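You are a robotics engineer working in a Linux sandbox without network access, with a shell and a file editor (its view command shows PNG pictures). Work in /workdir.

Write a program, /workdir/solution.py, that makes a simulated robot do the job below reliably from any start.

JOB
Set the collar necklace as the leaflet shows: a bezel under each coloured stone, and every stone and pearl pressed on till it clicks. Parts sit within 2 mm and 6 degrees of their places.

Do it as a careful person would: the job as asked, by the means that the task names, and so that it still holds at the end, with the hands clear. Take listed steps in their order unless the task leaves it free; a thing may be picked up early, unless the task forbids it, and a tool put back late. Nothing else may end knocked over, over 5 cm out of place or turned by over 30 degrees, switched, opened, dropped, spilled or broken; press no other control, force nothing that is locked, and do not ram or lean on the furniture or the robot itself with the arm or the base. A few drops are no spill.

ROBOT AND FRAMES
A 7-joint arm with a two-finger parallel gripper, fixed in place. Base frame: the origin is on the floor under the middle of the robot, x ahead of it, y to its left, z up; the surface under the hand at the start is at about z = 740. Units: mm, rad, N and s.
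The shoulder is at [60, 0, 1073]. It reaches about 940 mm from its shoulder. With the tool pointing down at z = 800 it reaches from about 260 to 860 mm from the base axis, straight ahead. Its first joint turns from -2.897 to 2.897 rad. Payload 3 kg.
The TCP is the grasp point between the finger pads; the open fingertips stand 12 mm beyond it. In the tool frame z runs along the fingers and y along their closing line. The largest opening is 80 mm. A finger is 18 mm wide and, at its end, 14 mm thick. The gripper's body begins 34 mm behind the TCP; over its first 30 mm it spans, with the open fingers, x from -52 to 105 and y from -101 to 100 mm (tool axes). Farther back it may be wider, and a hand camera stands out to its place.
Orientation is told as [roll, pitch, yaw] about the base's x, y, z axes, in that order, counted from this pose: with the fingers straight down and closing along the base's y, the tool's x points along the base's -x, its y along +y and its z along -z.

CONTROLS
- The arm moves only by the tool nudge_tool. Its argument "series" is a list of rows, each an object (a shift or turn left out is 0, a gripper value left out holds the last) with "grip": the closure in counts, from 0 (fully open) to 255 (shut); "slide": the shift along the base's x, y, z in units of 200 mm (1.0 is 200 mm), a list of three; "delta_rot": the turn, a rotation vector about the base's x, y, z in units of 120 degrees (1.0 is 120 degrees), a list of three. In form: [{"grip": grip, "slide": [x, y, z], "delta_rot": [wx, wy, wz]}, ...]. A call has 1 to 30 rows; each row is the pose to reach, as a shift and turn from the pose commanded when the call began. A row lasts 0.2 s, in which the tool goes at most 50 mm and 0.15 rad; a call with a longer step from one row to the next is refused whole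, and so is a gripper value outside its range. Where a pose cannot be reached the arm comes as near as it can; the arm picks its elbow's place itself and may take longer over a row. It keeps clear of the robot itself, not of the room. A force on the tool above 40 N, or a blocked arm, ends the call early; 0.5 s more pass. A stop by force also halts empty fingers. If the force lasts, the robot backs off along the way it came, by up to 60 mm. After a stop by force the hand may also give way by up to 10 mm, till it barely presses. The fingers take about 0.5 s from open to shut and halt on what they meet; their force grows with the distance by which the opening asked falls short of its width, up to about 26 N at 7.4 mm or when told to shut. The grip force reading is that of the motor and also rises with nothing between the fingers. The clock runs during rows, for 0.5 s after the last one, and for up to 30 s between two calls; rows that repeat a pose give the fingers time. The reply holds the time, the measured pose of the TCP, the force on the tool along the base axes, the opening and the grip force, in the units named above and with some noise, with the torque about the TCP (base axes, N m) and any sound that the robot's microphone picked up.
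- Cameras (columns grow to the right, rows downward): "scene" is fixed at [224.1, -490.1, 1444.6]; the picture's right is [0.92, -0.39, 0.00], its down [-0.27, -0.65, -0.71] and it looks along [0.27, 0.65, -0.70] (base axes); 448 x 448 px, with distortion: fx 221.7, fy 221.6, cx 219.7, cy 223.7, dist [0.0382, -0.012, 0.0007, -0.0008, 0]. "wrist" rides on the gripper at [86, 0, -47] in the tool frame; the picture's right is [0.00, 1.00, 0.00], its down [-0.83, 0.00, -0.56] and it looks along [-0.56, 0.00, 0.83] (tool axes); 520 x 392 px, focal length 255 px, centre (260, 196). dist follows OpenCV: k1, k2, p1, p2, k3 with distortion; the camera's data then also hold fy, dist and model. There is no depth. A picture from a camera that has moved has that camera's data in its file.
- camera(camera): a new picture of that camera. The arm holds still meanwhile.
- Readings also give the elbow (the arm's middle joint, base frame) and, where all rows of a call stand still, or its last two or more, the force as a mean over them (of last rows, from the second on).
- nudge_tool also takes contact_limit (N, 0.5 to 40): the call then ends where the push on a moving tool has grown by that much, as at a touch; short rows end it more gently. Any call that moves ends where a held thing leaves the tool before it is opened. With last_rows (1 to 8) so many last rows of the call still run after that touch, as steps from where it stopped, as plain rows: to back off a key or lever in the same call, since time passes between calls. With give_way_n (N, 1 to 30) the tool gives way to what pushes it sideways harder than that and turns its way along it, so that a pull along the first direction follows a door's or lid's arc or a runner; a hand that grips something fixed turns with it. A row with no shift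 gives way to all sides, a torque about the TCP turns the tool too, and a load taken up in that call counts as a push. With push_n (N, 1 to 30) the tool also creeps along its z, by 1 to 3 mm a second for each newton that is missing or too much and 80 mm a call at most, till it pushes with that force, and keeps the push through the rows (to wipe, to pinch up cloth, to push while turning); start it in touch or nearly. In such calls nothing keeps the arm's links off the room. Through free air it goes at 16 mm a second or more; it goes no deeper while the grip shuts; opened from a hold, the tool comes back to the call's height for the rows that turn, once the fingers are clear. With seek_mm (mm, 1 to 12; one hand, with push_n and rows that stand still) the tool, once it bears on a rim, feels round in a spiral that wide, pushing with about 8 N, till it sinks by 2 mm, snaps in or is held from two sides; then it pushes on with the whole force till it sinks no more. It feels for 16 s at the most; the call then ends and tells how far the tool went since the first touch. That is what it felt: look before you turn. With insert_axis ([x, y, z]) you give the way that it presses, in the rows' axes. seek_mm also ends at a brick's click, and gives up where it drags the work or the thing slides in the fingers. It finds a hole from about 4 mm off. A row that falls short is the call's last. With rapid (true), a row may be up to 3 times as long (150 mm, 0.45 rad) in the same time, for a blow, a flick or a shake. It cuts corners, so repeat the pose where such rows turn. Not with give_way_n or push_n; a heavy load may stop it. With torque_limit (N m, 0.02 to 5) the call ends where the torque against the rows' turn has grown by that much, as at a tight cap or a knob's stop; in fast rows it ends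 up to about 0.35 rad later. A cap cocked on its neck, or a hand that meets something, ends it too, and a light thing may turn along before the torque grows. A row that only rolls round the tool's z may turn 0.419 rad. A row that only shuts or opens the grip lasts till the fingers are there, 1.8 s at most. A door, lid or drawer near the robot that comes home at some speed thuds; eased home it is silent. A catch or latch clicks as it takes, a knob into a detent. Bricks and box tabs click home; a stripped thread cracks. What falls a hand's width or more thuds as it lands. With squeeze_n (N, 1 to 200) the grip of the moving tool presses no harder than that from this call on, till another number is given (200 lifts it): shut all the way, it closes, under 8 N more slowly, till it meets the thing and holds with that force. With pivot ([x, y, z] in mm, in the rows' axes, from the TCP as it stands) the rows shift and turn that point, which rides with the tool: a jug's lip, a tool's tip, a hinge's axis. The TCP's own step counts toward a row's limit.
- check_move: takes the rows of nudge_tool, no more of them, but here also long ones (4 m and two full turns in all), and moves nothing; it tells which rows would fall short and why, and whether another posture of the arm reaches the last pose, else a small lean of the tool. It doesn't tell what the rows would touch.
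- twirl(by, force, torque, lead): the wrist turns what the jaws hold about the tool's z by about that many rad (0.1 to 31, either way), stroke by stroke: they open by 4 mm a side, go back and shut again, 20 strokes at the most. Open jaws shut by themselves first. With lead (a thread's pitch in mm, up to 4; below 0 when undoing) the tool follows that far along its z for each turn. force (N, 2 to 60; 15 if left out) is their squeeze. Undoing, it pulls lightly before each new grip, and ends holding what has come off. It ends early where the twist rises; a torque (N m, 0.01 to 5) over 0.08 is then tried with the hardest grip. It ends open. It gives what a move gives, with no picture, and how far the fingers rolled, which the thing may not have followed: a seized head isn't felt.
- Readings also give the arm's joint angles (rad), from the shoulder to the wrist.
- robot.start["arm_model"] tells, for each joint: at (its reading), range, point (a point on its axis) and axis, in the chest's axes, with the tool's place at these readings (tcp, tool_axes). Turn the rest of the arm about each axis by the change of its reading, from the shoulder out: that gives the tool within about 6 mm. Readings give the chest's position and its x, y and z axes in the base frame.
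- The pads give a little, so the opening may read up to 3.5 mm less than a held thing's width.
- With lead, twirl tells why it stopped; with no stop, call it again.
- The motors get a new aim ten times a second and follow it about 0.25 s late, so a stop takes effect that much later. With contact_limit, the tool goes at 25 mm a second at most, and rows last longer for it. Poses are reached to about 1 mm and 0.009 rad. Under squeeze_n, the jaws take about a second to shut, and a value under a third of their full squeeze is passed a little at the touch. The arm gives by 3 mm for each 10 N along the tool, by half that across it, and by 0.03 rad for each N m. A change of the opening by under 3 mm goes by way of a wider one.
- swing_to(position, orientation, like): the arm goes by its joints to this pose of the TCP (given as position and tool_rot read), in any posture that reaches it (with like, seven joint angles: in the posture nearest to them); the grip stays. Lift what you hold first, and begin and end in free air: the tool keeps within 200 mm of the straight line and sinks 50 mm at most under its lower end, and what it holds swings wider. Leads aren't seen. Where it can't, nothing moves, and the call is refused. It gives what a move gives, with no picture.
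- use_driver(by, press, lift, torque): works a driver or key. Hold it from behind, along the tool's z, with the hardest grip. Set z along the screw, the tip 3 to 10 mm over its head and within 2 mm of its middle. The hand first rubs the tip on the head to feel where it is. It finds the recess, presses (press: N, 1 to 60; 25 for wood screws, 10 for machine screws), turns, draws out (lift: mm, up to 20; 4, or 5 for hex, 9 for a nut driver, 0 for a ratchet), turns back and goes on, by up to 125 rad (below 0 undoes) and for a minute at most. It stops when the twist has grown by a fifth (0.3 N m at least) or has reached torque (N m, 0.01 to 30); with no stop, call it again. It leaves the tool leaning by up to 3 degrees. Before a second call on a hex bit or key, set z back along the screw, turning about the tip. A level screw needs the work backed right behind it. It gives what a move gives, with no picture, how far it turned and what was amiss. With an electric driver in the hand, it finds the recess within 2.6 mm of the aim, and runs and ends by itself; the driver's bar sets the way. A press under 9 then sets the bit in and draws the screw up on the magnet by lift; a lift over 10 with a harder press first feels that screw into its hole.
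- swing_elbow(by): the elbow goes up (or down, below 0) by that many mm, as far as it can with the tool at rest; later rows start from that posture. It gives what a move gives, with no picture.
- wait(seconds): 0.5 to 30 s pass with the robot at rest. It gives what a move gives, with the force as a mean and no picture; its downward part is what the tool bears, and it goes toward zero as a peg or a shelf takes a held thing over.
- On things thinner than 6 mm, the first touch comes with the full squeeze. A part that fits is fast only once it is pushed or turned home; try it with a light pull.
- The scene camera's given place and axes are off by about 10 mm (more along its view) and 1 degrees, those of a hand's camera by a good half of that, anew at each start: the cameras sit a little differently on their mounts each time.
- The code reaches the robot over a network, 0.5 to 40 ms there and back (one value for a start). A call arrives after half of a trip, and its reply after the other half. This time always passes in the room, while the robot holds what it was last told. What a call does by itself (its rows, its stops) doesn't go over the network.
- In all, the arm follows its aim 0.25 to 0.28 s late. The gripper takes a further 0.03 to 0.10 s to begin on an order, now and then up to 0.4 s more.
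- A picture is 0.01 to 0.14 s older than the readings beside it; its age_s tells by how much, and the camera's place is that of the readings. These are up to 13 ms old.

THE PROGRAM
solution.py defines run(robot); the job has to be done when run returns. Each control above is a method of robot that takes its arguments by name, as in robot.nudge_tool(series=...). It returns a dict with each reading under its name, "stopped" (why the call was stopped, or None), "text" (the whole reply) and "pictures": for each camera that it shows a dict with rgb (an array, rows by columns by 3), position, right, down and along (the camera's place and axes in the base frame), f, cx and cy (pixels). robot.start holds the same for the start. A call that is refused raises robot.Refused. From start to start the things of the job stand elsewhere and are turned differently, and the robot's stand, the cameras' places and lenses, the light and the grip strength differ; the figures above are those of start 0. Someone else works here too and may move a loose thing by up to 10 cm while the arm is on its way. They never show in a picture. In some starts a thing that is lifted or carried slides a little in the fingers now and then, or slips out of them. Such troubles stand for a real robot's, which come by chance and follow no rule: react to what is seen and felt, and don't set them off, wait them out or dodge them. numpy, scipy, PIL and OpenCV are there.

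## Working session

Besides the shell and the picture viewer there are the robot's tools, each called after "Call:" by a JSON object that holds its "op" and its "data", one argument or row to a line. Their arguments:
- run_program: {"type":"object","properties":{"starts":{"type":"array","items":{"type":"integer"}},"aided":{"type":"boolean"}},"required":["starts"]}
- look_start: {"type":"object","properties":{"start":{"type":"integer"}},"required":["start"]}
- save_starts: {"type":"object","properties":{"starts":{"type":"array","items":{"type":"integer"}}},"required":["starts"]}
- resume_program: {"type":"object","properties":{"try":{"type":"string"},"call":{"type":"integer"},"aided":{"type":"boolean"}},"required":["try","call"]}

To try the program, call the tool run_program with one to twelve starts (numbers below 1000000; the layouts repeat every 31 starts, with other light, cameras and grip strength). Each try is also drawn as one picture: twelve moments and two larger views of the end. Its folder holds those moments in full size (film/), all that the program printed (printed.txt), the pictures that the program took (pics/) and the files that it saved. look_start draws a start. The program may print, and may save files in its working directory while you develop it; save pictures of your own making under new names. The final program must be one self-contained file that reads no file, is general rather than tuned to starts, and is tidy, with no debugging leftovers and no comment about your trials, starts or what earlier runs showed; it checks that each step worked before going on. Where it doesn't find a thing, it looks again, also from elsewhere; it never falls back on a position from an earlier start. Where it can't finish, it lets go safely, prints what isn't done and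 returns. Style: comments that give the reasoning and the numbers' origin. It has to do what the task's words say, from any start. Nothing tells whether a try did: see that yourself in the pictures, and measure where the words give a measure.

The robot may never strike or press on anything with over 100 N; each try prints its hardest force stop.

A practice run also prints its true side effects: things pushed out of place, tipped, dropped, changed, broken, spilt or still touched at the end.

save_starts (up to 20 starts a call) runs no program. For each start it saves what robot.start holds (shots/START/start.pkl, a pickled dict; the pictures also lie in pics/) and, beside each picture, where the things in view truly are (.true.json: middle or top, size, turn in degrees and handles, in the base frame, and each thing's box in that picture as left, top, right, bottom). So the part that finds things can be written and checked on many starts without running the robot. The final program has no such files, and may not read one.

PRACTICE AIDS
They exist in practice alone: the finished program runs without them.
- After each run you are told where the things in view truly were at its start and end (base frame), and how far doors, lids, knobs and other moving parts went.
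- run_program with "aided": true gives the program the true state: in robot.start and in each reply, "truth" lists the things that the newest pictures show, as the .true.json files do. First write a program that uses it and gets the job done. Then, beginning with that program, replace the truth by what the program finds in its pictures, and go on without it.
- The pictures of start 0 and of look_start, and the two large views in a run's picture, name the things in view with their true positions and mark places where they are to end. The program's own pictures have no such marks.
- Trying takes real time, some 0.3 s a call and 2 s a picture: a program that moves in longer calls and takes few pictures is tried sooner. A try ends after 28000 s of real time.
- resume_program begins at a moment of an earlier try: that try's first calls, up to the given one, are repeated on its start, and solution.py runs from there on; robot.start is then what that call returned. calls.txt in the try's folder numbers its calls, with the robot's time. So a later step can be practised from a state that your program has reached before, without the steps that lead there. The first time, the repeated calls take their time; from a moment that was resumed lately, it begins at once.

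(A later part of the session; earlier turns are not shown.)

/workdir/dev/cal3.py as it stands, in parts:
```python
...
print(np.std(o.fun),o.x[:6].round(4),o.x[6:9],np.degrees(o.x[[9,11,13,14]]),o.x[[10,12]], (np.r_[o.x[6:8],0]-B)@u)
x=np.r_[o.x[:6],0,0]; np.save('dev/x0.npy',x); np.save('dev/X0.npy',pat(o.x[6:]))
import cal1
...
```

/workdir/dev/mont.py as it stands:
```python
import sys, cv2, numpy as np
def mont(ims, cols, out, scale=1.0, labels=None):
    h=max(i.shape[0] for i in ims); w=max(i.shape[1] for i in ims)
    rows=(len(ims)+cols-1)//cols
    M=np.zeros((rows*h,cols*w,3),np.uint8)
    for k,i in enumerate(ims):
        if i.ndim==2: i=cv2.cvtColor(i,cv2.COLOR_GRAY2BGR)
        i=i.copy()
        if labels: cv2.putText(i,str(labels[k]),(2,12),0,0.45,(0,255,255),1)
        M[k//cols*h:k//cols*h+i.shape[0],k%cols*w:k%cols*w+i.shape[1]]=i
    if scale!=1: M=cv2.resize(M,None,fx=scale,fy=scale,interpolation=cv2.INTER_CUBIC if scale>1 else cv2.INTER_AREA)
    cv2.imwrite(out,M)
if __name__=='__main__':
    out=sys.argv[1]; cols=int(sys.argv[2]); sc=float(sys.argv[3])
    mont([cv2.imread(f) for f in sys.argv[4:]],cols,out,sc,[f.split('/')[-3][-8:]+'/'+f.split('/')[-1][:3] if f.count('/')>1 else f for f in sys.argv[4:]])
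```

```bash
cd /workdir; mkdir -p src; cat > src/10_geometry.py <<'E'
import cv2
import numpy as np
from scipy import ndimage
from scipy.optimize import least_squares
from scipy.spatial.transform import Rotation

UP = np.array([0.0, 0.0, 1.0])
DEG = np.pi / 180


# ---------------------------------------------------------------------------------------------
# Geometry
# ---------------------------------------------------------------------------------------------

def wrap(angle):
    return (angle + np.pi) % (2 * np.pi) - np.pi


def unit(vectors):
    return vectors / np.maximum(np.linalg.norm(vectors, axis=-1, keepdims=True), 1e-9)


def heading(angle):
    """The level unit vector(s) at this angle from the base's x."""
    angle = np.asarray(angle, float)
    return np.stack([np.cos(angle), np.sin(angle), np.zeros_like(angle)], -1)


def grid(*axes):
    """Every combination of the axes' values, one to a row."""
    return np.stack(np.meshgrid(*axes, indexing="ij"), -1).reshape(-1, len(axes))


def tool_axes(yaw, lean):
    """The tool's x, y, z as columns. The hand camera looks toward yaw; a lean above 0 swings
    the fingertips that way too, about the closing line."""
    yaw, lean = np.broadcast_arrays(np.asarray(yaw, float), np.asarray(lean, float))
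    y = heading(yaw + np.pi / 2)
    z = heading(yaw) * np.sin(lean)[..., None] - UP * np.cos(lean)[..., None]
    return np.stack([np.cross(y, z), y, z], -1)


class Frame:
    """A level frame on the bench: u points away from the person at work, v to their left."""

    def __init__(self, x, y, z, yaw):
        self.origin, self.yaw = np.array([x, y, z], float), float(yaw)
        self.axes = np.column_stack([heading(yaw), heading(yaw + np.pi / 2), UP])

    def to_base(self, local):
        return self.origin + np.asarray(local, float) @ self.axes.T

    def to_local(self, points):
        return (np.asarray(points, float) - self.origin) @ self.axes


class View:
    """A picture with its camera. mount is the camera's error on its mount: a shift (mm) and a
    rotation vector, both in the camera's own axes."""

    def __init__(self, picture, mount=np.zeros(6)):
        self.rgb = np.ascontiguousarray(picture["rgb"])
        left, _, right = np.linalg.svd(np.column_stack([picture[k] for k in ("right", "down", "along")]))
        self.given = np.array(picture["position"], float), left @ right
        self.focal = np.array([picture["f"], picture.get("fy", picture["f"])])
        self.centre = np.array([picture["cx"], picture["cy"]])
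        self.radial = picture.get("dist", [0.0, 0.0])[:2]
        self.set_mount(mount)

    def set_mount(self, mount):
        position, axes = self.given
        self.eye = position + axes @ mount[:3]
        self.axes = axes @ Rotation.from_rotvec(mount[3:6]).as_matrix()

    def project(self, points):
        """Pixels of base-frame points; what is behind the camera lands far outside."""
        seen = (points - self.eye) @ self.axes
        flat = np.clip(seen[..., :2] / np.maximum(seen[..., 2:], 1e-3), -2, 2)
        if self.radial[0]:
            r2 = (flat ** 2).sum(-1, keepdims=True)
            flat = flat * (1 + self.radial[0] * r2 + self.radial[1] * r2 ** 2)
        return flat * self.focal + self.centre

    def scale(self, point):
        """Pixels to a mm at that point."""
        return self.focal[0] / max((point - self.eye) @ self.axes[:, 2], 1.0)

    def shows(self, pixels, border=0):
        rows, columns = self.rgb.shape[:2]
        x, y = pixels[..., 0], pixels[..., 1]
        return (x >= border) & (x <= columns - 1 - border) & (y >= border) & (y <= rows - 1 - border)

    def sample(self, image, points):
        """The image at a 2-d array of base-frame points, and which of them it shows."""
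        pixels = self.project(points).astype(np.float32)
        return cv2.remap(image, pixels, None, cv2.INTER_LINEAR, borderMode=cv2.BORDER_REPLICATE), self.shows(pixels)

    def log_grey(self):
        """In logarithms a shadow only adds a constant; the offset keeps the grain in the dark small."""
        return np.log(self.rgb.astype(np.float32).mean(2) + 12)
E
cat > src/20_collar.py <<'E'


# ---------------------------------------------------------------------------------------------
# The collar
# ---------------------------------------------------------------------------------------------

# Measured in overhead pictures. The collar's frame has its origin in the middle of the neck ring,
# at the height of the bench top. Angles count from the collar's front (-u) toward +v.
BENCH_Z = 740.0
BLOCK_BOX = (-143, 70, -130, 130)
BLOCK_TOP, PLATE_TOP, STUD_MIDDLE, STUD_TOP = 24.0, 26.0, 28.0, 34.5
RING_RADIUS = 64
PLATE_EDGE = [(0, 133), (20, 133), (40, 133), (60, 132), (70, 130), (75, 124), (80, 114), (85, 98), (90, 66)]
STUD_PLACES = [(111.7, 21.5 * k) for k in range(-3, 4)] + [(79.8, a) for a in (-53.7, -17.0, 17.0, 53.7)]


def on_collar(radius, degrees, height=0.0):
    return np.array([-radius * np.cos(degrees * DEG), radius * np.sin(degrees * DEG), height])


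STUDS = np.array([on_collar(radius, degrees, STUD_MIDDLE) for radius, degrees in STUD_PLACES])


def collar_template(yaw, cell, half):
    """The dark crescent on its pale block from above (rows along x, columns along y), and its mask."""
    def draw(image, local, value):
        corners = Frame(0, 0, 0, yaw).to_base(local)[:, 1::-1] / cell + half
        cv2.fillPoly(image, [np.round(corners * 16).astype(np.int32)], value, shift=4)

    mask = np.zeros((2 * half + 1,) * 2, np.float32)
    u0, u1, v0, v1 = BLOCK_BOX
    draw(mask, [(u0, v0, 0), (u1, v0, 0), (u1, v1, 0), (u0, v1, 0)], 1.0)
    image = np.ones_like(mask)
    outline = [on_collar(r, -a) for a, r in PLATE_EDGE[::-1]] + [on_collar(r, a) for a, r in PLATE_EDGE]
    draw(image, outline + [on_collar(RING_RADIUS, a) for a in range(90, -91, -15)], 0.0)
    return cv2.GaussianBlur(image, (0, 0), 0.7), mask


def match_collar(view):
    """The likeliest place of the collar in one picture, within the arm's reach: (correlation, Frame)."""
    cell, half = 5.0, 40
    xs, ys = np.arange(-400, 1150, cell), np.arange(-1100, 1100, cell)
    plane = grid(xs, ys, [BENCH_Z + PLATE_TOP]).reshape(len(xs), len(ys), 3)
    top, shown = view.sample(cv2.GaussianBlur(view.log_grey(), (0, 0), 0.8), plane)
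    shown = shown.astype(np.float32)
    top = (top - top[shown > 0].mean()) * shown
    reach = np.hypot(plane[..., 0], plane[..., 1])
    best = 0.0, None
    for yaw in np.arange(-180, 180, 7.5) * DEG:
        pattern, mask = collar_template(yaw, cell, half)

        def total(image, kernel):
            return cv2.filter2D(image, -1, kernel * mask, borderType=cv2.BORDER_CONSTANT)

        # Correlation over the shown cells alone, so that a collar cut by the picture's edge counts.
        n = np.maximum(total(shown, 1), 1)
        a, b = total(top, 1) / n, total(shown, pattern) / n
        spread = (total(top * top, 1) / n - a * a + 0.01) * (total(shown, pattern ** 2) / n - b * b + 0.01)
        score = (total(top, pattern) / n - a * b) / np.sqrt(np.maximum(spread, 1e-6)) * np.sqrt(n / mask.sum())
        # The collar's front is toward the robot's side of the bench.
        facing = plane[..., :2] @ heading(yaw)[:2] > 0.3 * reach
        score[~facing | (reach < 300) | (reach > 950)] = 0
        i, j = np.unravel_index(score.argmax(), score.shape)
        if score[i, j] > best[0]:
            best = float(score[i, j]), Frame(xs[i], ys[j], BENCH_Z, yaw)
    return best
E
cat > dev/t_coarse.py <<'E'
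import pickle,time
exec(open('src/10_geometry.py').read()+open('src/20_collar.py').read())
for s in range(16):
    d=pickle.load(open(f'shots/{s}/start.pkl','rb')); o=[]; t=time.time()
    for c in('scene','wrist'):
        sc,F=match_collar(View(d['pictures'][c])); o.append((round(sc,2),F.origin[:2].tolist(),round(F.yaw/DEG)))
    print(s,o,round(time.time()-t,1))
E
python3 dev/t_coarse.py
```

```text
0 [(0.83, [400.0, 440.0], 45), (0.64, [365.0, 410.0], 75)] 7.3
1 [(0.91, [530.0, 115.0], 0), (0.85, [530.0, 120.0], 0)] 7.9
2 [(0.69, [435.0, 455.0], 52), (0.86, [430.0, 465.0], 45)] 7.1
3 [(0.78, [900.0, -15.0], 68), (0.7, [930.0, 0.0], 60)] 8.1
4 [(0.91, [590.0, 110.0], 0), (0.89, [585.0, 110.0], 0)] 8.6
5 [(0.89, [505.0, 465.0], 45), (0.84, [510.0, 460.0], 45)] 9.3
6 [(0.9, [370.0, 535.0], 45), (0.56, [455.0, 30.0], -68)] 8.4
7 [(0.62, [-200.0, 495.0], 150), (0.82, [375.0, 390.0], 45)] 7.6
8 [(0.91, [655.0, 95.0], 0), (0.89, [635.0, 110.0], 0)] 8.2
9 [(0.82, [425.0, 435.0], 52), (0.88, [395.0, 420.0], 45)] 8.6
10 [(0.88, [410.0, 435.0], 52), (0.74, [405.0, 425.0], 45)] 7.2
11 [(0.91, [595.0, 155.0], 0), (0.65, [630.0, 235.0], 38)] 8.8
12 [(0.91, [455.0, 465.0], 45), (0.86, [435.0, 460.0], 45)] 10.7
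13 [(0.91, [580.0, 95.0], 0), (0.87, [590.0, 120.0], 0)] 11.7
14 [(0.68, [175.0, -315.0], 7), (0.84, [475.0, 495.0], 45)] 12.8
15 [(0.87, [475.0, 520.0], 45), (0.67, [560.0, 120.0], 45)] 12.5
```

```bash
cd /workdir; python3 - <<'E'
s=open('src/20_collar.py').read()
s=s.replace("cell, half = 5.0, 40","cell, half = 8.0, 25").replace("np.arange(-180, 180, 7.5) * DEG","np.arange(-120, 121, 7.5) * DEG").replace("np.arange(-400, 1150, cell), np.arange(-1100, 1100, cell)","np.arange(-300, 1100, cell), np.arange(-1050, 1050, cell)")
s=s.replace("    top = (top - top[shown > 0].mean()) * shown\n","    top = (top - np.median(top)) * shown\n")
s+='''

def goldness(view):
    """High on yellow metal, about 0 on the blue plate and in its white glare."""
    rgb = cv2.GaussianBlur(view.rgb.astype(np.float32), (0, 0), 0.7)
    return (rgb[..., :2].mean(2) - rgb[..., 2]) / (rgb.mean(2) + 25)


def match_studs(view, guess):
    """Slides the stud pattern round a rough guess: (how gold the middling stud is, Frame).
    The height is searched too, since it stands in for the camera's unknown error along its view."""
    cell, half = 2.0, 110
    steps = np.arange(-half, half + 1) * cell
    ring = np.zeros((11, 11), np.uint8)
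    cv2.circle(ring, (5, 5), 4, 1)
    gold, best = goldness(view), (0.0, guess)
    for lift in range(-21, 22, 7):
        plane = grid(steps, steps, [STUD_MIDDLE + lift]).reshape(len(steps), len(steps), 3)
        top, shown = view.sample(gold, guess.to_base(plane))
        top = cv2.GaussianBlur(top, (0, 0), 0.8)
        # A stud is golder than everything 8 mm from it, which the rim and the ring are not.
        spots = cv2.dilate((top - cv2.dilate(top, ring)) * shown, np.ones((2, 2), np.uint8))
        for turn in np.arange(-12, 13, 1.5) * DEG:
            cells = np.round(Frame(0, 0, 0, turn).to_base(STUDS)[:, :2] / cell).astype(int) + half
            stack = np.array([spots[i - 25:i + 26, j - 25:j + 26] for i, j in cells])
            score = np.clip(stack, 0, 0.3).mean(0)
            i, j = np.unravel_index(score.argmax(), score.shape)
            if score[i, j] > best[0]:
                origin = guess.to_base([(i - 25.5) * cell, (j - 25.5) * cell, lift])
                best = float(score[i, j]), Frame(*origin, guess.yaw + turn)
    return best


def find_studs(view, collar, slack, among=range(len(STUDS))):
    """{stud: pixel of its middle} for the bare studs seen within slack mm of where they should be."""
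    gold, found = goldness(view), {}
    for stud in among:
        point = collar.to_base(STUDS[stud])
        pixel, scale = view.project(point), view.scale(point)
        half = int((7 + slack) * scale) + 2
        if not view.shows(pixel, half + 1):
            continue
        x, y = np.round(pixel).astype(int)
        patch = gold[y - half:y + half + 1, x - half:x + half + 1]
        plate, metal = np.percentile(patch, 25), np.sort(patch, axis=None)[-int(15 * scale ** 2) - 1]
        if metal - plate < 0.25:
            continue
        fine = cv2.resize(patch, None, fx=4, fy=4, interpolation=cv2.INTER_CUBIC)
        blobs = ndimage.binary_fill_holes(fine > plate + 0.45 * (metal - plate)).astype(np.uint8)
        _, _, stats, middles = cv2.connectedComponentsWithStats(blobs)
        for (left, top, width, height, area), middle in zip(stats[1:], middles[1:]):
            whole = min(left, top) > 0 and max(left + width, top + height) < len(fine)
            # A stud's outline (a 9.5 mm flange and its post) covers about 80 square mm.
            if whole and 50 < area / (4 * scale) ** 2 < 125:
                found[stud] = np.array([x, y]) - half + (middle + 0.5) / 4 - 0.5
    return found


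def adjust(sightings, collar, mount):
    """The camera's mount and the collar's frame that best explain all [(view, studs found)]:
    (mount, collar, median error in pixels)."""
    def errors(x):
        frame, rows = Frame(*x[6:]), []
        for view, found in sightings:
            view.set_mount(x[:6])
            rows += [view.project(frame.to_base(STUDS[stud])) - pixel for stud, pixel in found.items()]
        # The stated tolerances keep the first, still ambiguous, views in bounds.
        return np.concatenate(rows + [x[:3] / 25, x[3:6] / 0.04, [(x[8] - BENCH_Z) / 15]])

    fit = least_squares(errors, np.r_[mount, collar.origin, collar.yaw], loss="soft_l1", f_scale=0.4,
                        x_scale=[1, 1, 1, 0.005, 0.005, 0.005, 1, 1, 1, 0.01])
    return fit.x[:6], Frame(*fit.x[6:]), float(np.median(np.abs(errors(fit.x)[:-7])))
'''
open('src/20_collar.py','w').write(s)
E
cat > src/50_arm.py <<'E'


# ---------------------------------------------------------------------------------------------
# The arm
# ---------------------------------------------------------------------------------------------

CAMERA_AT = np.array([86.0, 0.0, -47.0])
CAMERA_SLANT = 34.2 * DEG
TIP = 12.0
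ROW_SHIFT, ROW_TURN, CALL_ROWS = 48.0, 0.144, 30


class Pose:
    def __init__(self, position, yaw, lean=0.0):
        self.position, self.yaw, self.lean = np.array(position, float), float(yaw), float(lean)
        self.axes = tool_axes(yaw, lean)

    def shifted(self, shift):
        return Pose(self.position + shift, self.yaw, self.lean)

    def at_height(self, z):
        return self.shifted((z - self.position[2]) * UP)

    def steps_to(self, goal, step=ROW_SHIFT):
        """Evenly spaced poses up to the goal, each within one row's limits of the one before."""
        shift, yaw, lean = goal.position - self.position, goal.yaw - self.yaw, goal.lean - self.lean
        n = int(np.ceil(max(np.linalg.norm(shift) / step, np.hypot(yaw, lean) / ROW_TURN, 1e-6)))
        return [Pose(self.position + shift * t, self.yaw + yaw * t, self.lean + lean * t)
                for t in np.arange(1, n + 1) / n]


def camera_pose(target, distance, slant, yaw, lean=0.0):
    """The pose whose camera sees the target from that distance, along a ray slanting toward yaw."""
    eye = target - distance * (heading(yaw) * np.sin(slant) - UP * np.cos(slant))
    return Pose(eye - tool_axes(yaw, lean) @ CAMERA_AT, yaw, lean)


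class Arm:
    """Rows count from the commanded pose, which no reading tells, so it is tracked here."""

    def __init__(self, robot):
        self.robot, self.reading = robot, robot.start
        self.mount = np.zeros(6)
        self.counts = 0
        self.aim_axes = self.axes
        self.aim = Pose(self.position, robot.start["tool_rot"][2])
        joints = robot.start["arm_model"]["point"]
        self.shoulder = np.array(robot.start["chest position"]) + joints[0]

    @property
    def position(self):
        return np.array(self.reading["position"], float)

    @property
    def axes(self):
        return Rotation.from_euler("xyz", self.reading["tool_rot"]).as_matrix() @ tool_axes(0, 0)

    @property
    def opening(self):
        return self.reading["grip_width"]

    def bearing(self, position):
        return np.arctan2(position[..., 1] - self.shoulder[1], position[..., 0] - self.shoulder[0])

    def stretch(self, position, axes):
        """From shoulder to wrist. The wrist is 207 mm up the tool and 88 mm across it, toward the
        shoulder; upper arm and forearm together are 719 mm long (all from the arm model)."""
        z = axes[..., 2]
        line = position - 207 * z - self.shoulder
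        along = (line * z).sum(-1)
        return np.hypot(along, np.linalg.norm(line - along[..., None] * z, axis=-1) - 88)

    def reaches(self, position, yaw, lean, stretch=705):
        """The last joint allows -2.08 to 3.65 rad from the bearing; a margin is left for the elbow."""
        turn = yaw - self.bearing(position)
        length = self.stretch(position, tool_axes(yaw, lean))
        return (length < stretch) & (length > 215) & (turn > -1.85) & (turn < 3.4)

    def move(self, *goals, step=ROW_SHIFT, opening=None, rest=0, **options):
        """Goes straight through the goals; False if the robot stopped on the way."""
        if opening is not None:
            self.counts = int(np.clip(round(255 * (1 - opening / 80)), 0, 255))
        poses = [self.aim]
        for goal in goals:
            poses += poses[-1].steps_to(goal, step)
        poses = poses[1:] + [poses[-1]] * rest
        while poses:
            # A rotation vector wraps at half a turn, so a call turns by less.
            n = next((k for k, pose in enumerate(poses) if k == CALL_ROWS or abs(pose.yaw - self.aim.yaw) > 2.8),
                     len(poses))
            if not self.call(poses[:n], options):
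                return False
            poses = poses[n:]
        return True

    def call(self, poses, options):
        rows = [{"grip": self.counts,
                 "slide": ((pose.position - self.aim.position) / 200).tolist(),
                 "delta_rot": (Rotation.from_matrix(pose.axes @ self.aim_axes.T).as_rotvec() / (120 * DEG)).tolist()}
                for pose in poses]
        start = self.aim
        self.reading = self.robot.nudge_tool(series=rows, **options)
        stopped = self.reading["stopped"]
        if not stopped:
            self.aim, self.aim_axes = poses[-1], poses[-1].axes
        elif "on the row's line" in stopped:
            way = [start] + poses
            fine = [pose for a, b in zip(way, way[1:]) for pose in [a] + a.steps_to(b, 0.2)]
            self.aim = min(fine, key=lambda pose: np.linalg.norm(pose.position - self.position)
                           + 20 * np.linalg.norm(pose.axes - self.axes))
            self.aim_axes = self.aim.axes
        else:
            self.aim_axes = self.axes
            y, z = self.aim_axes[:, 1], self.aim_axes[:, 2]
            yaw = start.yaw + wrap(np.arctan2(-y[0], y[1]) - start.yaw)
            self.aim = Pose(self.position, yaw, np.arcsin(z @ heading(yaw)))
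        return not stopped

    def look(self):
        view = View(self.robot.camera(camera="wrist")["pictures"]["wrist"], self.mount)
        view.hand = self.position, self.axes, self.opening
        return view
E
cat > dev/collect.py <<'E'

import pickle, time
def run(robot):
    arm=Arm(robot); log=[]; t0=time.time()
    def look(tag):
        r=robot.camera(camera='wrist'); v=View(r['pictures']['wrist'],arm.mount); v.hand=arm.position,arm.axes,arm.opening
        log.append(dict(tag=tag,pic=r['pictures']['wrist'],hand=v.hand,truth=r['truth'])); return v
    cands=[match_collar(View(p)) for p in robot.start['pictures'].values()]
    collar=None
    for k in range(5):
        cands.sort(key=lambda c:-c[0]); sc,F=cands.pop(0)
        mid=F.to_base([-60,0,26]); yaw=float(arm.bearing(mid))
        P=camera_pose(mid,390,20*DEG,yaw,-15*DEG); P=P.at_height(max(P.position[2],1040))
        r=np.linalg.norm(P.position[:2]); P=P.shifted(np.r_[P.position[:2]*(np.clip(r,330,520)/r-1),0])
        arm.move(P); v=look('high'); sc2,F2=match_collar(v); ss,F3=match_studs(v,F2)
        print('cand',round(sc,2),F.origin,round(sc2,2),F2.origin,'studs',round(ss,3),F3.origin.round(),F3.yaw/DEG)
        if ss>0.08: collar=F3; break
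        cands.append((sc2,F2))
    S=[(v,find_studs(v,collar,4))]
    arm.mount,collar,e=adjust(S,collar,arm.mount); print(len(S[-1][1]),arm.mount.round(3),collar.origin.round(2),round(collar.yaw/DEG,2),round(e,2))
    for dy,d,sl,lean in((0,230,15,-20),(-60,200,15,-20),(-60,190,42,10),(0,175,35,0),(60,190,42,10),(60,200,15,-20)):
        arm.move(camera_pose(collar.to_base([-70,0,28]),d,sl*DEG,collar.yaw+dy*DEG,lean*DEG)); v=look('cal')
        S.append((v,find_studs(v,collar,6)))
        arm.mount,collar,e=adjust(S,collar,arm.mount); print(len(S[-1][1]),arm.mount.round(3),collar.origin.round(2),round(collar.yaw/DEG,2),round(e,2))
    Y=collar.yaw
    def feas(target,d,sl,yaws,leans):
        for s in (sl,sl+8,sl+16,sl+24,sl+32):
          for lean in leans:
            if not -26<s-34-lean<18: continue
            for yaw in yaws:
                P=camera_pose(target,d,s*DEG,yaw,lean*DEG)
                if arm.reaches(P.position,P.yaw,P.lean): return P
    for side in (1,-1):
        if side<0: arm.move(Pose(collar.to_base([-60,0,230]),Y,15*DEG)); look('leaflet')
        for u,vv,sl in ((-20,370,20),(-70,250,12))[::-side]:
            P=feas(collar.to_base([u,vv*side,0]),320,sl,[Y],(-20,-10,0)); arm.move(P); look('survey')
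    parts={}
    for l in log:
        for t in l['truth']:
            if 'snap' in t['name'] or 'bezel' in t['name']: parts[tuple(t['centre'])]=t
    todo=sorted(parts.values(),key=lambda t:collar.to_local(t['centre'])[1]); print(len(todo),'parts')
    leaf=[t for l in log for t in l['truth'] if t['name']=='leaflet']
    lc=Frame(*leaf[0]['centre'][:2],740,(leaf[0]['yaw']+90)*DEG)
    def safe(P):
        pts=lc.to_local(P.position+np.array([[x,y,-34] for x in(-52,0,52) for y in(-101,0,101)]+[[0,0,12],[0,50,12],[0,-50,12]])@P.axes.T)
        return not np.any((abs(pts[:,1])<235)&(pts[:,0]+96+25>pts[:,2]*.52))
    for k,t in enumerate(todo):
        c=np.array(t['centre']); b=float(arm.bearing(c)); yaws=[Y+wrap(b-Y)*f for f in(.5,1)]
        for tag,d,sl in (('A',150,15),('B',135,42)):
            for extra in (0,8,16):
                P=feas(c,d+extra*2,sl+extra,yaws,(0,10,20))
                if P is not None and safe(P): break
            else: continue
            way=[P]
            if np.linalg.norm(P.position-arm.aim.position)>100:
                m=collar.to_local((P.position+arm.aim.position)/2); m[0]=min(m[0],0); m[2]=max(m[2],120); way=[Pose(collar.to_base(m),P.yaw,P.lean),P]
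            if not arm.move(*way): print('STOP',arm.reading['stopped'])
            look(tag); log[-1]['target']=t
    pickle.dump(dict(log=log,mount=arm.mount,collar=np.r_[collar.origin,collar.yaw]),open('data.pkl','wb'))
    print('wall',time.time()-t0)
E
cat src/10_geometry.py src/20_collar.py src/50_arm.py dev/collect.py > solution.py
```

```text
(no output)
```

Call:
{"op": "run_program", "data": {
  "starts": [3,6],
  "aided": true
}}

```text
start 3: the program ran to its end; ended at 83 s after 98 calls; force stops 0; side effects: none; picture: runs/008_start3/film.png
truly, at the start (base frame, mm): bezel middle [722.0, -184.0, 750.0], turned -102.0 degrees; bezel middle [619.0, 348.0, 750.0], turned -145.0 degrees; bezel middle [757.0, -127.0, 750.0], turned -154.0 degrees; bezel middle [685.0, 456.0, 747.0], turned 88.0 degrees; bezel middle [806.0, -236.0, 749.0], turned -136.0 degrees; snap stone middle [674.0, 364.0, 755.0], turned -160.0 degrees; snap stone middle [593.0, 227.0, 751.0], turned 0.0 degrees; snap stone middle [863.0, 292.0, 749.0], turned 126.0 degrees; large snap stone middle [550.0, -204.0, 749.0], turned 142.0 degrees; snap stone middle [681.0, -111.0, 755.0], turned 61.0 degrees; snap stone middle [712.0, 344.0, 755.0], turned -113.0 degrees; snap pearl middle [785.0, 374.0, 753.0], turned 63.0 degrees; snap pearl middle [800.0, 242.0, 753.0], turned -99.0 degrees; snap pearl middle [568.0, 267.0, 747.0], turned -96.0 degrees; bead board middle [700.0, 340.0, 743.0], turned -90.0 degrees; collar necklace middle [703.0, 65.0, 769.0], turned -90.0 degrees
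truly, at the end (base frame, mm): bezel middle [619.0, 348.0, 750.0], turned -145.0 degrees; bezel middle [685.0, 456.0, 747.0], turned 88.0 degrees; snap stone middle [674.0, 364.0, 755.0], turned -160.0 degrees; large snap stone middle [550.0, -204.0, 749.0], turned 142.0 degrees; snap stone middle [712.0, 344.0, 755.0], turned -113.0 degrees; bead board middle [700.0, 340.0, 743.0], turned -90.0 degrees; order tray middle [805.0, 455.0, 542.0], turned -90.0 degrees; white carton left bottom flap middle [710.0, 235.0, 543.0], turned to 0.0 degrees (shut 90.0, open 0.0); white carton front bottom flap middle [706.0, 200.0, 537.0], turned to 0.0 degrees (shut 90.0, open 0.0); collar necklace middle [703.0, 65.0, 769.0], turned -90.0 degrees; club t-shirt middle [718.0, 846.0, 769.0]; setting block middle [705.0, 65.0, 756.0], turned -90.0 degrees; washing basket middle [825.0, 840.0, 770.0], turned -90.0 degrees
truly, parts that move: white carton back bottom flap turns from 90 (shut) to 0 (open) degrees: 0 at the start, 0 to 0 on the way, 0 at the end; white carton front bottom flap turns from 90 (shut) to 0 (open) degrees: 0 at the start, 0 to 0 on the way, 0 at the end; white carton left bottom flap turns from 90 (shut) to 0 (open) degrees: 0 at the start, 0 to 0 on the way, 0 at the end
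cand 0.8 [900. -18. 740.] 0.72 [ 828. -274.  740.] studs 0.004 [ 797. -235.  761.] 37.49999999999999
cand 0.72 [ 828. -274.  740.] 0.74 [732.  62. 740.] studs 0.179 [727.  55. 747.] 0.0
9 [-1.200e-02 -1.026e+00  3.057e+00 -0.000e+00  8.000e-03  2.000e-03] [731.87  61.21 741.13] 0.06 0.06
11 [ 3.391 -1.333  2.48   0.005  0.004  0.009] [732.51  62.4  740.71] -0.52 0.11
10 [3.699e+00 4.303e+00 5.370e+00 1.000e-03 1.000e-02 2.000e-03] [739.52  64.8  739.48] -0.06 0.16
11 [3.567e+00 4.817e+00 5.622e+00 3.000e-03 1.100e-02 3.000e-03] [739.6   64.75 739.37] -0.05 0.2
11 [3.881e+00 4.829e+00 5.603e+00 2.000e-03 1.000e-02 3.000e-03] [739.81  64.68 739.44] -0.07 0.22
11 [3.604e+00 4.661e+00 6.114e+00 2.000e-03 1.000e-02 2.000e-03] [739.74  64.44 739.1 ] -0.02 0.24
9 [3.488e+00 5.030e+00 5.744e+00 3.000e-03 1.000e-02 2.000e-03] [739.7   64.31 739.46] -0.01 0.25
18 parts
wall 253.9574728012085

start 6: the program crashed; ended at 29 s after 24 calls; force stops 0; side effects: none; picture: runs/008_start6/film.png
truly, at the start (base frame, mm): bezel middle [405.0, 319.0, 748.0], turned 168.0 degrees; bezel middle [471.0, 215.0, 744.0], turned 113.0 degrees; bezel middle [92.0, 829.0, 744.0], turned 124.0 degrees; large bezel middle [600.0, 357.0, 750.0], turned 151.0 degrees; bezel middle [557.0, 293.0, 750.0], turned 31.0 degrees; bezel middle [129.0, 661.0, 750.0], turned -166.0 degrees; bezel middle [497.0, 363.0, 750.0], turned 108.0 degrees; snap stone middle [294.0, 787.0, 749.0], turned -155.0 degrees; snap stone middle [157.0, 776.0, 755.0], turned -83.0 degrees; snap stone middle [267.0, 678.0, 755.0], turned 116.0 degrees; large snap stone middle [630.0, 249.0, 753.0], turned -21.0 degrees; snap stone middle [552.0, 453.0, 755.0], turned 169.0 degrees; snap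 stone middle [220.0, 847.0, 749.0], turned 52.0 degrees; snap stone middle [523.0, 326.0, 755.0], turned 106.0 degrees; snap pearl middle [534.0, 181.0, 747.0], turned -50.0 degrees; snap pearl middle [6.0, 698.0, 753.0], turned -28.0 degrees
truly, at the end (base frame, mm): bezel middle [405.0, 319.0, 748.0], turned 168.0 degrees; bezel middle [471.0, 215.0, 744.0], turned 113.0 degrees; bezel middle [92.0, 829.0, 744.0], turned 124.0 degrees; large bezel middle [600.0, 357.0, 750.0], turned 151.0 degrees; bezel middle [557.0, 293.0, 750.0], turned 31.0 degrees; bezel middle [129.0, 661.0, 750.0], turned -166.0 degrees; bezel middle [497.0, 363.0, 750.0], turned 108.0 degrees; snap stone middle [294.0, 787.0, 749.0], turned -155.0 degrees; snap stone middle [157.0, 776.0, 755.0], turned -83.0 degrees; snap stone middle [267.0, 678.0, 755.0], turned 116.0 degrees; large snap stone middle [630.0, 249.0, 753.0], turned -21.0 degrees; snap stone middle [552.0, 453.0, 755.0], turned 169.0 degrees; snap stone middle [220.0, 847.0, 749.0], turned 52.0 degrees; snap stone middle [523.0, 326.0, 755.0], turned 106.0 degrees; snap pearl middle [534.0, 181.0, 747.0], turned -50.0 degrees; snap pearl middle [6.0, 698.0, 753.0], turned -28.0 degrees
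cand 0.9 [372. 534. 740.] 0.72 [372. 534. 740.] studs 0.214 [372. 530. 754.] 45.0
11 [ 2.800e-02 -1.919e+00  6.586e+00  1.800e-02 -5.000e-03 -2.000e-03] [369.41 525.64 742.23] 45.67 0.14
11 [-7.2740e+00  3.1290e+00  1.0033e+01  1.3000e-02 -2.0000e-03 -1.0000e-03] [378.58 529.47 741.55] 45.56 0.14
8 [ 1.2070e+00 -3.3350e+00  1.7266e+01  2.0000e-03 -0.0000e+00 -0.0000e+00] [370.75 534.   733.79] 45.5 0.13
11 [ 1.3660e+00 -2.0600e+00  1.1807e+01  1.0000e-03 -1.0000e-03  1.3000e-02] [371.43 533.35 739.62] 44.79 0.19
11 [ 1.2250e+00 -1.5680e+00  1.2005e+01  3.0000e-03 -1.0000e-03  8.0000e-03] [371.38 533.25 739.49] 45.03 0.21
11 [ 1.2870e+00 -1.3320e+00  1.2065e+01  4.0000e-03 -2.0000e-03  8.0000e-03] [371.53 533.22 739.57] 44.97 0.2
11 [ 1.2630e+00 -1.5170e+00  1.2171e+01  4.0000e-03 -2.0000e-03  9.0000e-03] [371.52 533.13 739.36] 44.93 0.2
18 parts
Traceback (most recent call last):
  File "solution.py", line 403, in run
    lc=Frame(*leaf[0]['centre'][:2],740,(leaf[0]['yaw']+90)*DEG)
              ~~~~^^^
IndexError: list index out of range
```

```bash
cd /workdir; cat > dev/load.py <<'E'
import pickle,glob,time,sys
sys.path.insert(0,'/workdir/dev')
from mont import mont
for _f in sorted(glob.glob('/workdir/src/*.py')): exec(compile(open(_f).read(),_f,'exec'))
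np.set_printoptions(suppress=True,linewidth=170)
def load(path):
    D=pickle.load(open(path,'rb')); V=[]
    for l in D['log']:
        v=View(l['pic'],D['mount']); v.hand=l['hand']; v.tag=l['tag']; v.truth=l['truth']; v.target=l.get('target'); V.append(v)
    return V,Frame(*D['collar'])
def bgr(v): return np.ascontiguousarray(v.rgb[:,:,::-1])
E
python3 - <<'E'
exec(open('dev/load.py').read())
V,C=load('runs/008_start3/data.pkl')
S=[v for v in V if v.tag in('high','leaflet','survey')]
mont([bgr(v) for v in S[1:]],3,'view/a.png',1.0,[v.tag for v in S[1:]])
print([t for v in V for t in v.truth if t['name'] in('leaflet','washing basket')][-3:])
E
```

```text
[{'name': 'leaflet', 'centre': [997.0, -5.0, 873.0], 'size': [420.0, 193.0, 265.0], 'yaw': -75.0, 'tilt': 0, 'foot_top_z': [740.0, 1005.0]}, {'name': 'washing basket', 'centre': [825.0, 840.0, 770.0], 'size': [235.0, 480.0, 60.0], 'yaw': -90.0, 'tilt': 0, 'foot_top_z': [740.0, 800.0]}, {'name': 'washing basket', 'centre': [825.0, 840.0, 770.0], 'size': [235.0, 480.0, 60.0], 'yaw': -90.0, 'tilt': 0, 'foot_top_z': [740.0, 800.0]}]
```

View /workdir/view/a.png

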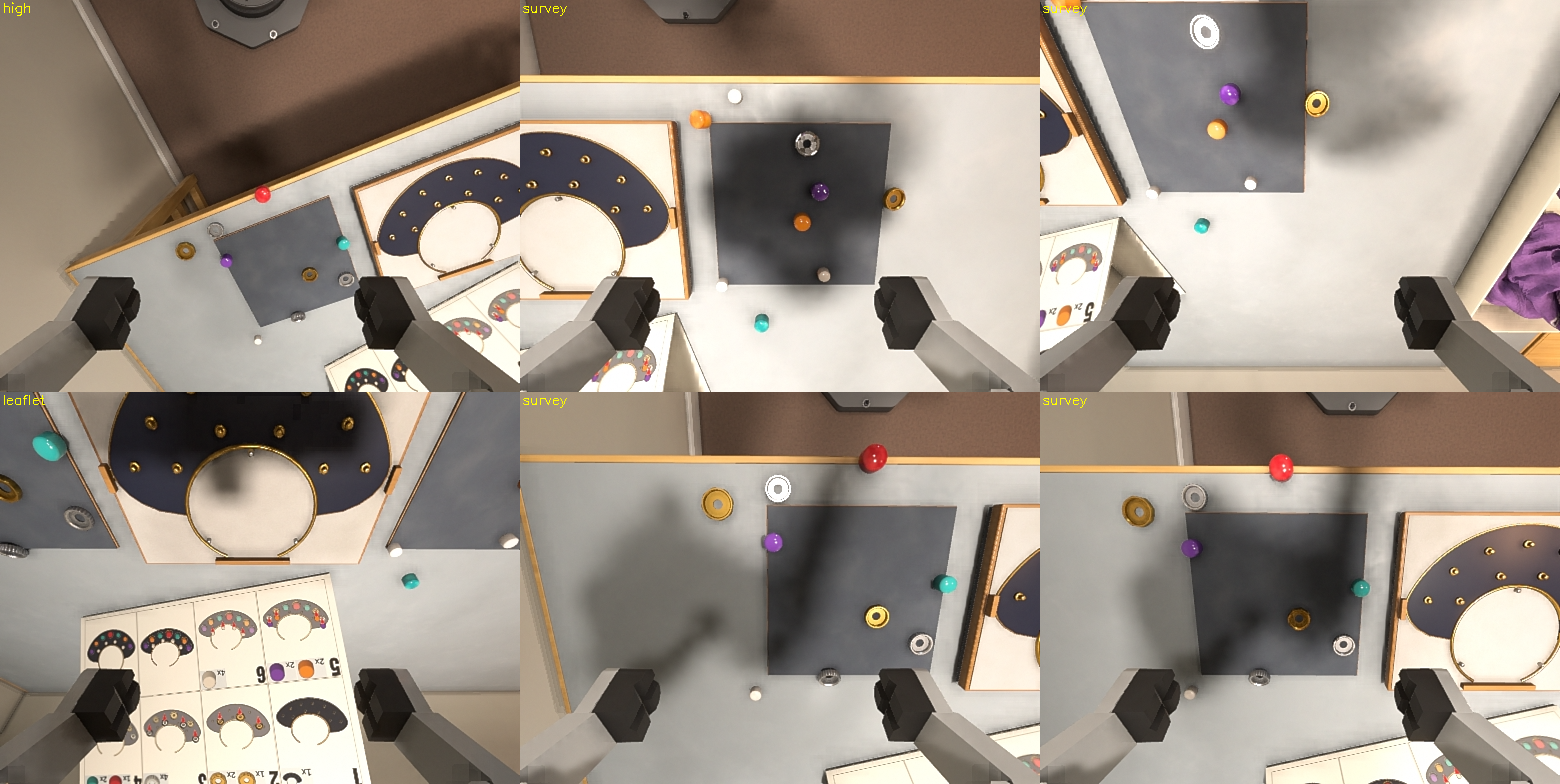

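```bash
cd /workdir; python3 - <<'E'
exec(open('dev/load.py').read())
x=np.load('dev/x0.npy')[:6]
r=pickle.load(open('runs/003_start0/shot_000.pkl','rb')); v0=View(r['pictures']['wrist'],x)
V,C=load('runs/008_start3/data.pkl'); v3=[v for v in V if v.tag=='leaflet'][0]
def rect(v,L,u0,lean):
    s,w=np.meshgrid(np.arange(320,-20,-.5),np.arange(230,-230,-.5),indexing='ij')
    P=np.stack([u0+s*np.sin(lean),w,s*np.cos(lean)],-1)
    return v.sample(v.rgb,L.to_base(P))[0]
best=[]
for u0 in np.arange(-102,-86,2):
  for lean in np.arange(24,32,1):
    a=rect(v0,Frame(513,656,740,35*DEG),u0,lean*DEG)[330:600,100:800].mean(2); b=rect(v3,Frame(997,-5,740,15*DEG),u0,lean*DEG)[330:600,100:800].mean(2)
    hp=lambda z: cv2.GaussianBlur(z,(0,0),2)-cv2.GaussianBlur(z,(0,0),12)
    best.append((np.corrcoef(hp(a)[60:].ravel(),hp(b)[60:].ravel())[0,1],u0,lean))
best.sort(reverse=True); print(best[:4]); _,u0,lean=best[0]
im=rect(v0,Frame(513,656,740,35*DEG),u0,lean*DEG)[:,:,::-1].copy()
for w in range(-200,201,50): cv2.line(im,((230-w)*2,0),((230-w)*2,679),(0,200,0)); cv2.putText(im,str(w),((230-w)*2,12),0,.4,(0,0,255))
for s in range(0,301,50): cv2.line(im,(0,(320-s)*2),(919,(320-s)*2),(0,200,0)); cv2.putText(im,str(s),(0,(320-s)*2),0,.4,(0,0,255))
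cv2.imwrite('view/a.png',im)
E
```

```text
[(np.float64(0.8172873786380848), np.int64(-96), np.int64(28)), (np.float64(0.816791015353377), np.int64(-94), np.int64(27)), (np.float64(0.8051268339064223), np.int64(-98), np.int64(29)), (np.float64(0.8032752073767186), np.int64(-92), np.int64(26))]
```

View /workdir/view/a.png

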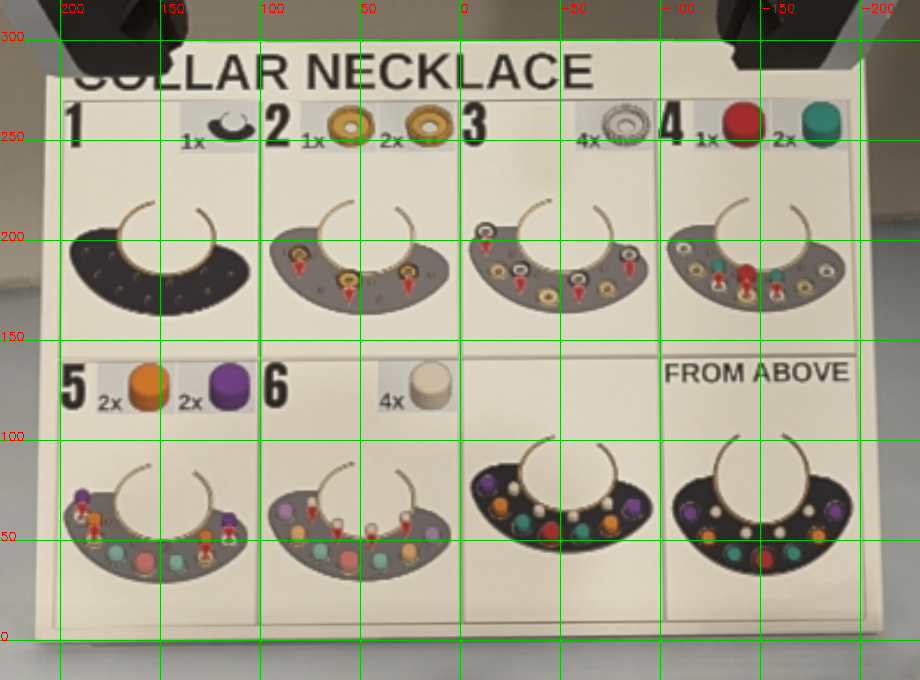

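```bash
cd /workdir; python3 - <<'E'
s=open('src/10_geometry.py').read()
s=s.replace('''class View:
    """A picture with its camera. mount is the camera's error on its mount: a shift (mm) and a
    rotation vector, both in the camera's own axes."""

    def __init__(self, picture, mount=np.zeros(6)):
''','''# Corners of a finger in the tool's axes, y counted outward from its pad. It is 18 by 14 mm at its
# end, 12 mm beyond the TCP, and thickens toward the gripper's body, 34 mm behind the TCP.
TIP = 12.0
FINGER = np.array([(x * wide, y * thick, z) for wide, thick, z in ((9, 14, TIP), (9, 16, -6), (11, 28, -34))
                   for x in (-1, 1) for y in (0, 1)], float)


def both_fingers(points, opening):
    return [(points + [0, opening / 2, 0]) * [1, side, 1] for side in (-1, 1)]


class View:
    """A picture with its camera. mount is the camera's error on its mount: a shift (mm) and a
    rotation vector, both in the camera's own axes. hand is (TCP, tool axes, opening)."""

    def __init__(self, picture, mount=np.zeros(6), hand=None):
        self.hand = hand
''')
s=s.replace('''    def sample(self, image, points):
        """The image at a 2-d array of base-frame points, and which of them it shows."""
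        pixels = self.project(points).astype(np.float32)
        return cv2.remap(image, pixels, None, cv2.INTER_LINEAR, borderMode=cv2.BORDER_REPLICATE), self.shows(pixels)
''','''    def unhidden(self, margin=4):
        """1 where the picture shows the room, 0 on the fingers and that many pixels round them."""
        mask = np.ones(self.rgb.shape[:2], np.float32)
        if self.hand:
            position, axes, opening = self.hand
            for finger in both_fingers(FINGER, opening):
                cv2.fillConvexPoly(mask, cv2.convexHull(self.project(position + finger @ axes.T).astype(np.int32)), 0)
        return cv2.erode(mask, np.ones((2 * margin + 1,) * 2, np.uint8))

    def sample(self, image, points):
        """The image at a 2-d array of base-frame points; 0 outside the picture."""
        return read(image, self.project(points))
''')
s=s.replace('''def tool_axes(''','''def read(image, pixels):
    """The image at a 2-d array of pixels; 0 outside it. OpenCV takes 32766 rows at most."""
    pixels = pixels.astype(np.float32)
    return np.concatenate([cv2.remap(image, pixels[k:k + 30000], None, cv2.INTER_LINEAR)
                           for k in range(0, len(pixels), 30000)])


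def tool_axes(''')
open('src/10_geometry.py','w').write(s)
s=open('src/20_collar.py').read()
s=s.replace('''    top, shown = view.sample(cv2.GaussianBlur(view.log_grey(), (0, 0), 0.8), plane)
    shown = shown.astype(np.float32)
    top = (top - np.median(top)) * shown
''','''    grey = cv2.GaussianBlur(view.log_grey(), (0, 0), 0.8)
    shown = np.floor(view.sample(view.unhidden(15), plane) + 0.01)
    top = view.sample(grey - grey.mean(), plane) * shown
''')
s=s.replace('''        top, shown = view.sample(gold, guess.to_base(plane))
        top = cv2.GaussianBlur(top, (0, 0), 0.8)
''','''        top = cv2.GaussianBlur(view.sample(gold, guess.to_base(plane)), (0, 0), 0.8)
''').replace("cv2.dilate((top - cv2.dilate(top, ring)) * shown,","cv2.dilate(top - cv2.dilate(top, ring),")
s=s.replace("24.0, 26.0, 28.0, 34.5","24.0, 26.0, 27.6, 34.5")
open('src/20_collar.py','w').write(s)
s=open('src/50_arm.py').read()
s=s.replace("TIP = 12.0\n","").replace('''        view = View(self.robot.camera(camera="wrist")["pictures"]["wrist"], self.mount)
        view.hand = self.position, self.axes, self.opening
        return view''','''        picture = self.robot.camera(camera="wrist")["pictures"]["wrist"]
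        return View(picture, self.mount, (self.position, self.axes, self.opening))''')
open('src/50_arm.py','w').write(s)
E
cat > src/30_bench.py <<'E'


# ---------------------------------------------------------------------------------------------
# The bead boards, the leaflet, and what the hand must keep clear of
# ---------------------------------------------------------------------------------------------

BOARD_HALF, BOARD_TOP = 105.0, 6.0
# The leaflet is an A3 sheet leaning back on a stand; its frame is at the middle of its lower edge.
SHEET_HALF, SHEET_LENGTH, SHEET_LEAN, STAND_DEPTH = 210.0, 302.0, 28.5 * DEG, 195.0
# The middles of its eight drawn collars: (to the left, up the sheet).
DRAWN_COLLARS = [(150, 180), (50, 180), (-50, 180), (-148, 180), (150, 47), (50, 47), (-50, 60), (-150, 52)]
# Nothing farther than this to the side of the collar is looked at, so the hand stays out of there.
WORK_HALF_WIDTH = 630


def contrast(views, collar, places, dark, pale):
    """How much darker the points `dark` are than their partners in `pale`, for a thing standing at
    each of the places (u, v, turn) in the collar's frame. Hidden pairs count as 0."""
    u, v = heading(collar.yaw + places[:, 2:]), heading(collar.yaw + places[:, 2:] + np.pi / 2)
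    origins = collar.to_base(places * [1, 1, 0])[:, None]
    points = [(origins + u * p[:, :1] + v * p[:, 1:2] + UP * p[:, 2:]).astype(np.float32) for p in (dark, pale)]
    total = 0
    for view in views:
        image = np.dstack([cv2.GaussianBlur(view.log_grey(), (0, 0), 0.8), view.unhidden()])
        a, b = (view.sample(image, p) for p in points)
        total = total + (np.clip(b[..., 0] - a[..., 0], -0.5, 0.5) * (a[..., 1] * b[..., 1] > 0.99)).mean(1)
    return total / len(views)


def best_place(score, middle, rounds):
    """A grid search over (u, v, turn); each round is (half range, step) in mm and in degrees."""
    for half, step, half_turn, step_turn in rounds:
        shifts = np.arange(-half, half + 0.01, step)
        places = middle + grid(shifts, shifts, np.arange(-half_turn, half_turn + 0.01, step_turn) * DEG)
        scores = score(places, step)
        middle = places[scores.argmax()]
    return middle, float(scores.max())


def find_leaflet(views, collar):
    """(Frame, contrast) of the leaflet behind the collar, from its dark drawings on pale paper."""
    def on_sheet(offsets):
        w, s = (np.array(DRAWN_COLLARS)[:, None] + offsets).reshape(-1, 2).T
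        return np.column_stack([s * np.sin(SHEET_LEAN), w, s * np.cos(SHEET_LEAN)])

    dark = on_sheet([(-30, 5), (-12, -7), (12, -7), (30, 5)])
    pale = on_sheet([(-10, 24), (-25, -28), (25, -28), (10, 24)])
    place, score = best_place(lambda places, _: contrast(views, collar, places, dark, pale),
                              np.array([220.0, 0, 0]), [(200, 12.5, 35, 5), (15, 3, 6, 1)])
    return Frame(*collar.to_base(place * [1, 1, 0]), collar.yaw + place[2]), score


def find_board(views, collar, side):
    """(Frame, contrast) of the dark square to that side (1 left, -1 right) of the setting block."""
    def outline(half):
        along = np.linspace(-90, 90, 7)
        return np.array([(*p, BOARD_TOP) for t in along for s in (-half, half) for p in ((s, t), (t, s))])

    def score(places, step):
        gap = max(step, 2.5)
        return contrast(views, collar, places, outline(BOARD_HALF - gap), outline(BOARD_HALF + gap))

    place, found = best_place(score, np.array([-20.0, 330.0 * side, 0]),
                              [(126, 9, 24, 4), (9, 3, 4, 1), (3, 0.5, 1, 0.25)])
    return Frame(*collar.to_base(place * [1, 1, 0]), collar.yaw + place[2]), found


def spread(xs, ys, zs):
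    return grid(np.linspace(*xs), np.linspace(*ys), zs)


# The hand's underside in the tool's axes, 25 mm apart at the most: the gripper's body, the camera
# on its stalk, and both again higher up with the wrist, for the leaflet that leans over the bench.
HAND_BODY = np.vstack([spread((-52, 52, 6), (-101, 101, 10), [-34]), spread((70, 105, 3), (-45, 45, 5), [-34]),
                       spread((-52, 105, 5), (-101, 101, 7), [-100]), spread((-70, 70, 4), (-70, 70, 4), [-200])])


class HeightMap:
    """The height of whatever stands on the bench, in cells of 1 mm in the collar's frame."""
    LOW = np.array([-350, -750])

    def __init__(self, collar):
        self.collar = collar
        self.heights = np.zeros((900, 1500), np.float32)

    def copy(self):
        other = HeightMap(self.collar)
        other.heights = self.heights.copy()
        return other

    def cells(self, points):
        cells = np.round(self.collar.to_local(points)[..., :2] - self.LOW).astype(int)
        return np.clip(cells, 0, np.array(self.heights.shape) - 1)

    def add(self, outline, top):
        """Raises the inside of a convex outline (base frame) to that height over the bench."""
        cells = self.cells(outline)
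        low, high = cells.min(0), cells.max(0) + 1
        window = self.heights[low[0]:high[0], low[1]:high[1]]
        shape = cv2.fillConvexPoly(np.zeros_like(window), (cells - low)[:, ::-1].astype(np.int32), float(top))
        np.maximum(window, shape, out=window)

    def add_box(self, frame, u0, u1, v0, v1, top):
        self.add(frame.to_base([(u0, v0, 0), (u1, v0, 0), (u1, v1, 0), (u0, v1, 0)]), top)

    def add_disc(self, middle, radius, top):
        self.add(middle + radius * heading(np.arange(0, 360, 22.5) * DEG), top)

    def widened(self, margin):
        """A copy in which everything is that many mm wider on all sides."""
        other = HeightMap(self.collar)
        other.heights = cv2.dilate(self.heights, cv2.getStructuringElement(cv2.MORPH_ELLIPSE, (2 * margin + 1,) * 2))
        return other

    def under(self, points):
        """The z (base frame) of what lies under the points."""
        cells = self.cells(points)
        return self.heights[cells[..., 0], cells[..., 1]] + self.collar.origin[2]

    def clearance(self, positions, axes, points):
        """The least height of these tool points over the map, for each pose."""
        placed = positions[..., None, :] + points @ np.swapaxes(axes, -1, -2)
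        return (placed[..., 2] - self.under(placed)).min(-1)


def fixed_things(collar, boards, leaflet):
    """The map without the parts."""
    things = HeightMap(collar)
    for board in boards:
        things.add_box(board, -BOARD_HALF, BOARD_HALF, -BOARD_HALF, BOARD_HALF, BOARD_TOP)
    things.add_box(collar, *BLOCK_BOX, BLOCK_TOP)
    outline = [on_collar(r, -a) for a, r in PLATE_EDGE[::-1]] + [on_collar(r, a) for a, r in PLATE_EDGE]
    things.add(collar.to_base(outline), PLATE_TOP)
    for angle in range(0, 360, 3):
        things.add_disc(collar.to_base(on_collar(RING_RADIUS, angle)), 2.5, PLATE_TOP + 2)
    # The block's wooden stops, beside the collar and behind it.
    for box in ((-50, -23, 124, 136), (-50, -23, -136, -124), (59, 72, -46, 46)):
        things.add_box(collar, *box, 32)
    for stud in collar.to_base(STUDS):
        things.add_disc(stud, 4.8, PLATE_TOP + 2)
        things.add_disc(stud, 2.6, STUD_TOP)
    # The leaflet as a ramp, taken 4 mm too large for the error of its fit.
    for up in np.arange(0, SHEET_LENGTH, 6):
        things.add_box(leaflet, up * np.sin(SHEET_LEAN) - 4, STAND_DEPTH, -SHEET_HALF - 4, SHEET_HALF + 4,
                       (up + 6) * np.cos(SHEET_LEAN))
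    for side in (-1, 1):
        things.add_box(collar, -350, 550, side * WORK_HALF_WIDTH, side * 750, 120)
    return things
E
sed -i "s/v=View(l\['pic'\],D\['mount'\]); v.hand=l\['hand'\]/v=View(l['pic'],D['mount'],l['hand'])/" dev/load.py
python3 - <<'E'
exec(open('dev/load.py').read())
V,C=load('runs/008_start3/data.pkl')
t=time.time(); L,s=find_leaflet([v for v in V if v.tag in('high','leaflet')],C); print(L.to_base([96,0,0]),L.yaw/DEG,s,time.time()-t)
B=[]
for side in(1,-1):
    t=time.time(); b,s=find_board([v for v in V if v.tag=='survey' and C.to_local(v.eye)[1]*side>0],C,side); print(b.origin,b.yaw/DEG,s,time.time()-t); B.append(b)
t=time.time(); H=fixed_things(C,B,L); print(time.time()-t); W=H.widened(12); print(time.time()-t)
v=V[-1]; im=bgr(v); im[v.unhidden(0)==0]//=2; im[v.unhidden(0)==0]+=np.uint8([0,60,0])
h=cv2.resize((np.sqrt(H.heights/270)*255).astype(np.uint8)[::-1,::-1],(653,392),interpolation=cv2.INTER_AREA)
mont([im,h],2,'view/a.png')
E
```

```text
[1006.08922617  -12.78509268  739.4602764 ] 11.989112237312845 0.22196440398693085 0.5688972473144531
[698.25414939 340.31388845 739.4602764 ] -0.2608877626871522 0.34552448987960815 0.22408413887023926
[ 698.64953935 -210.18619663  739.4602764 ] -0.5108877626871522 0.3663741946220398 0.21279239654541016
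0.03327202796936035
0.09377288818359375
```

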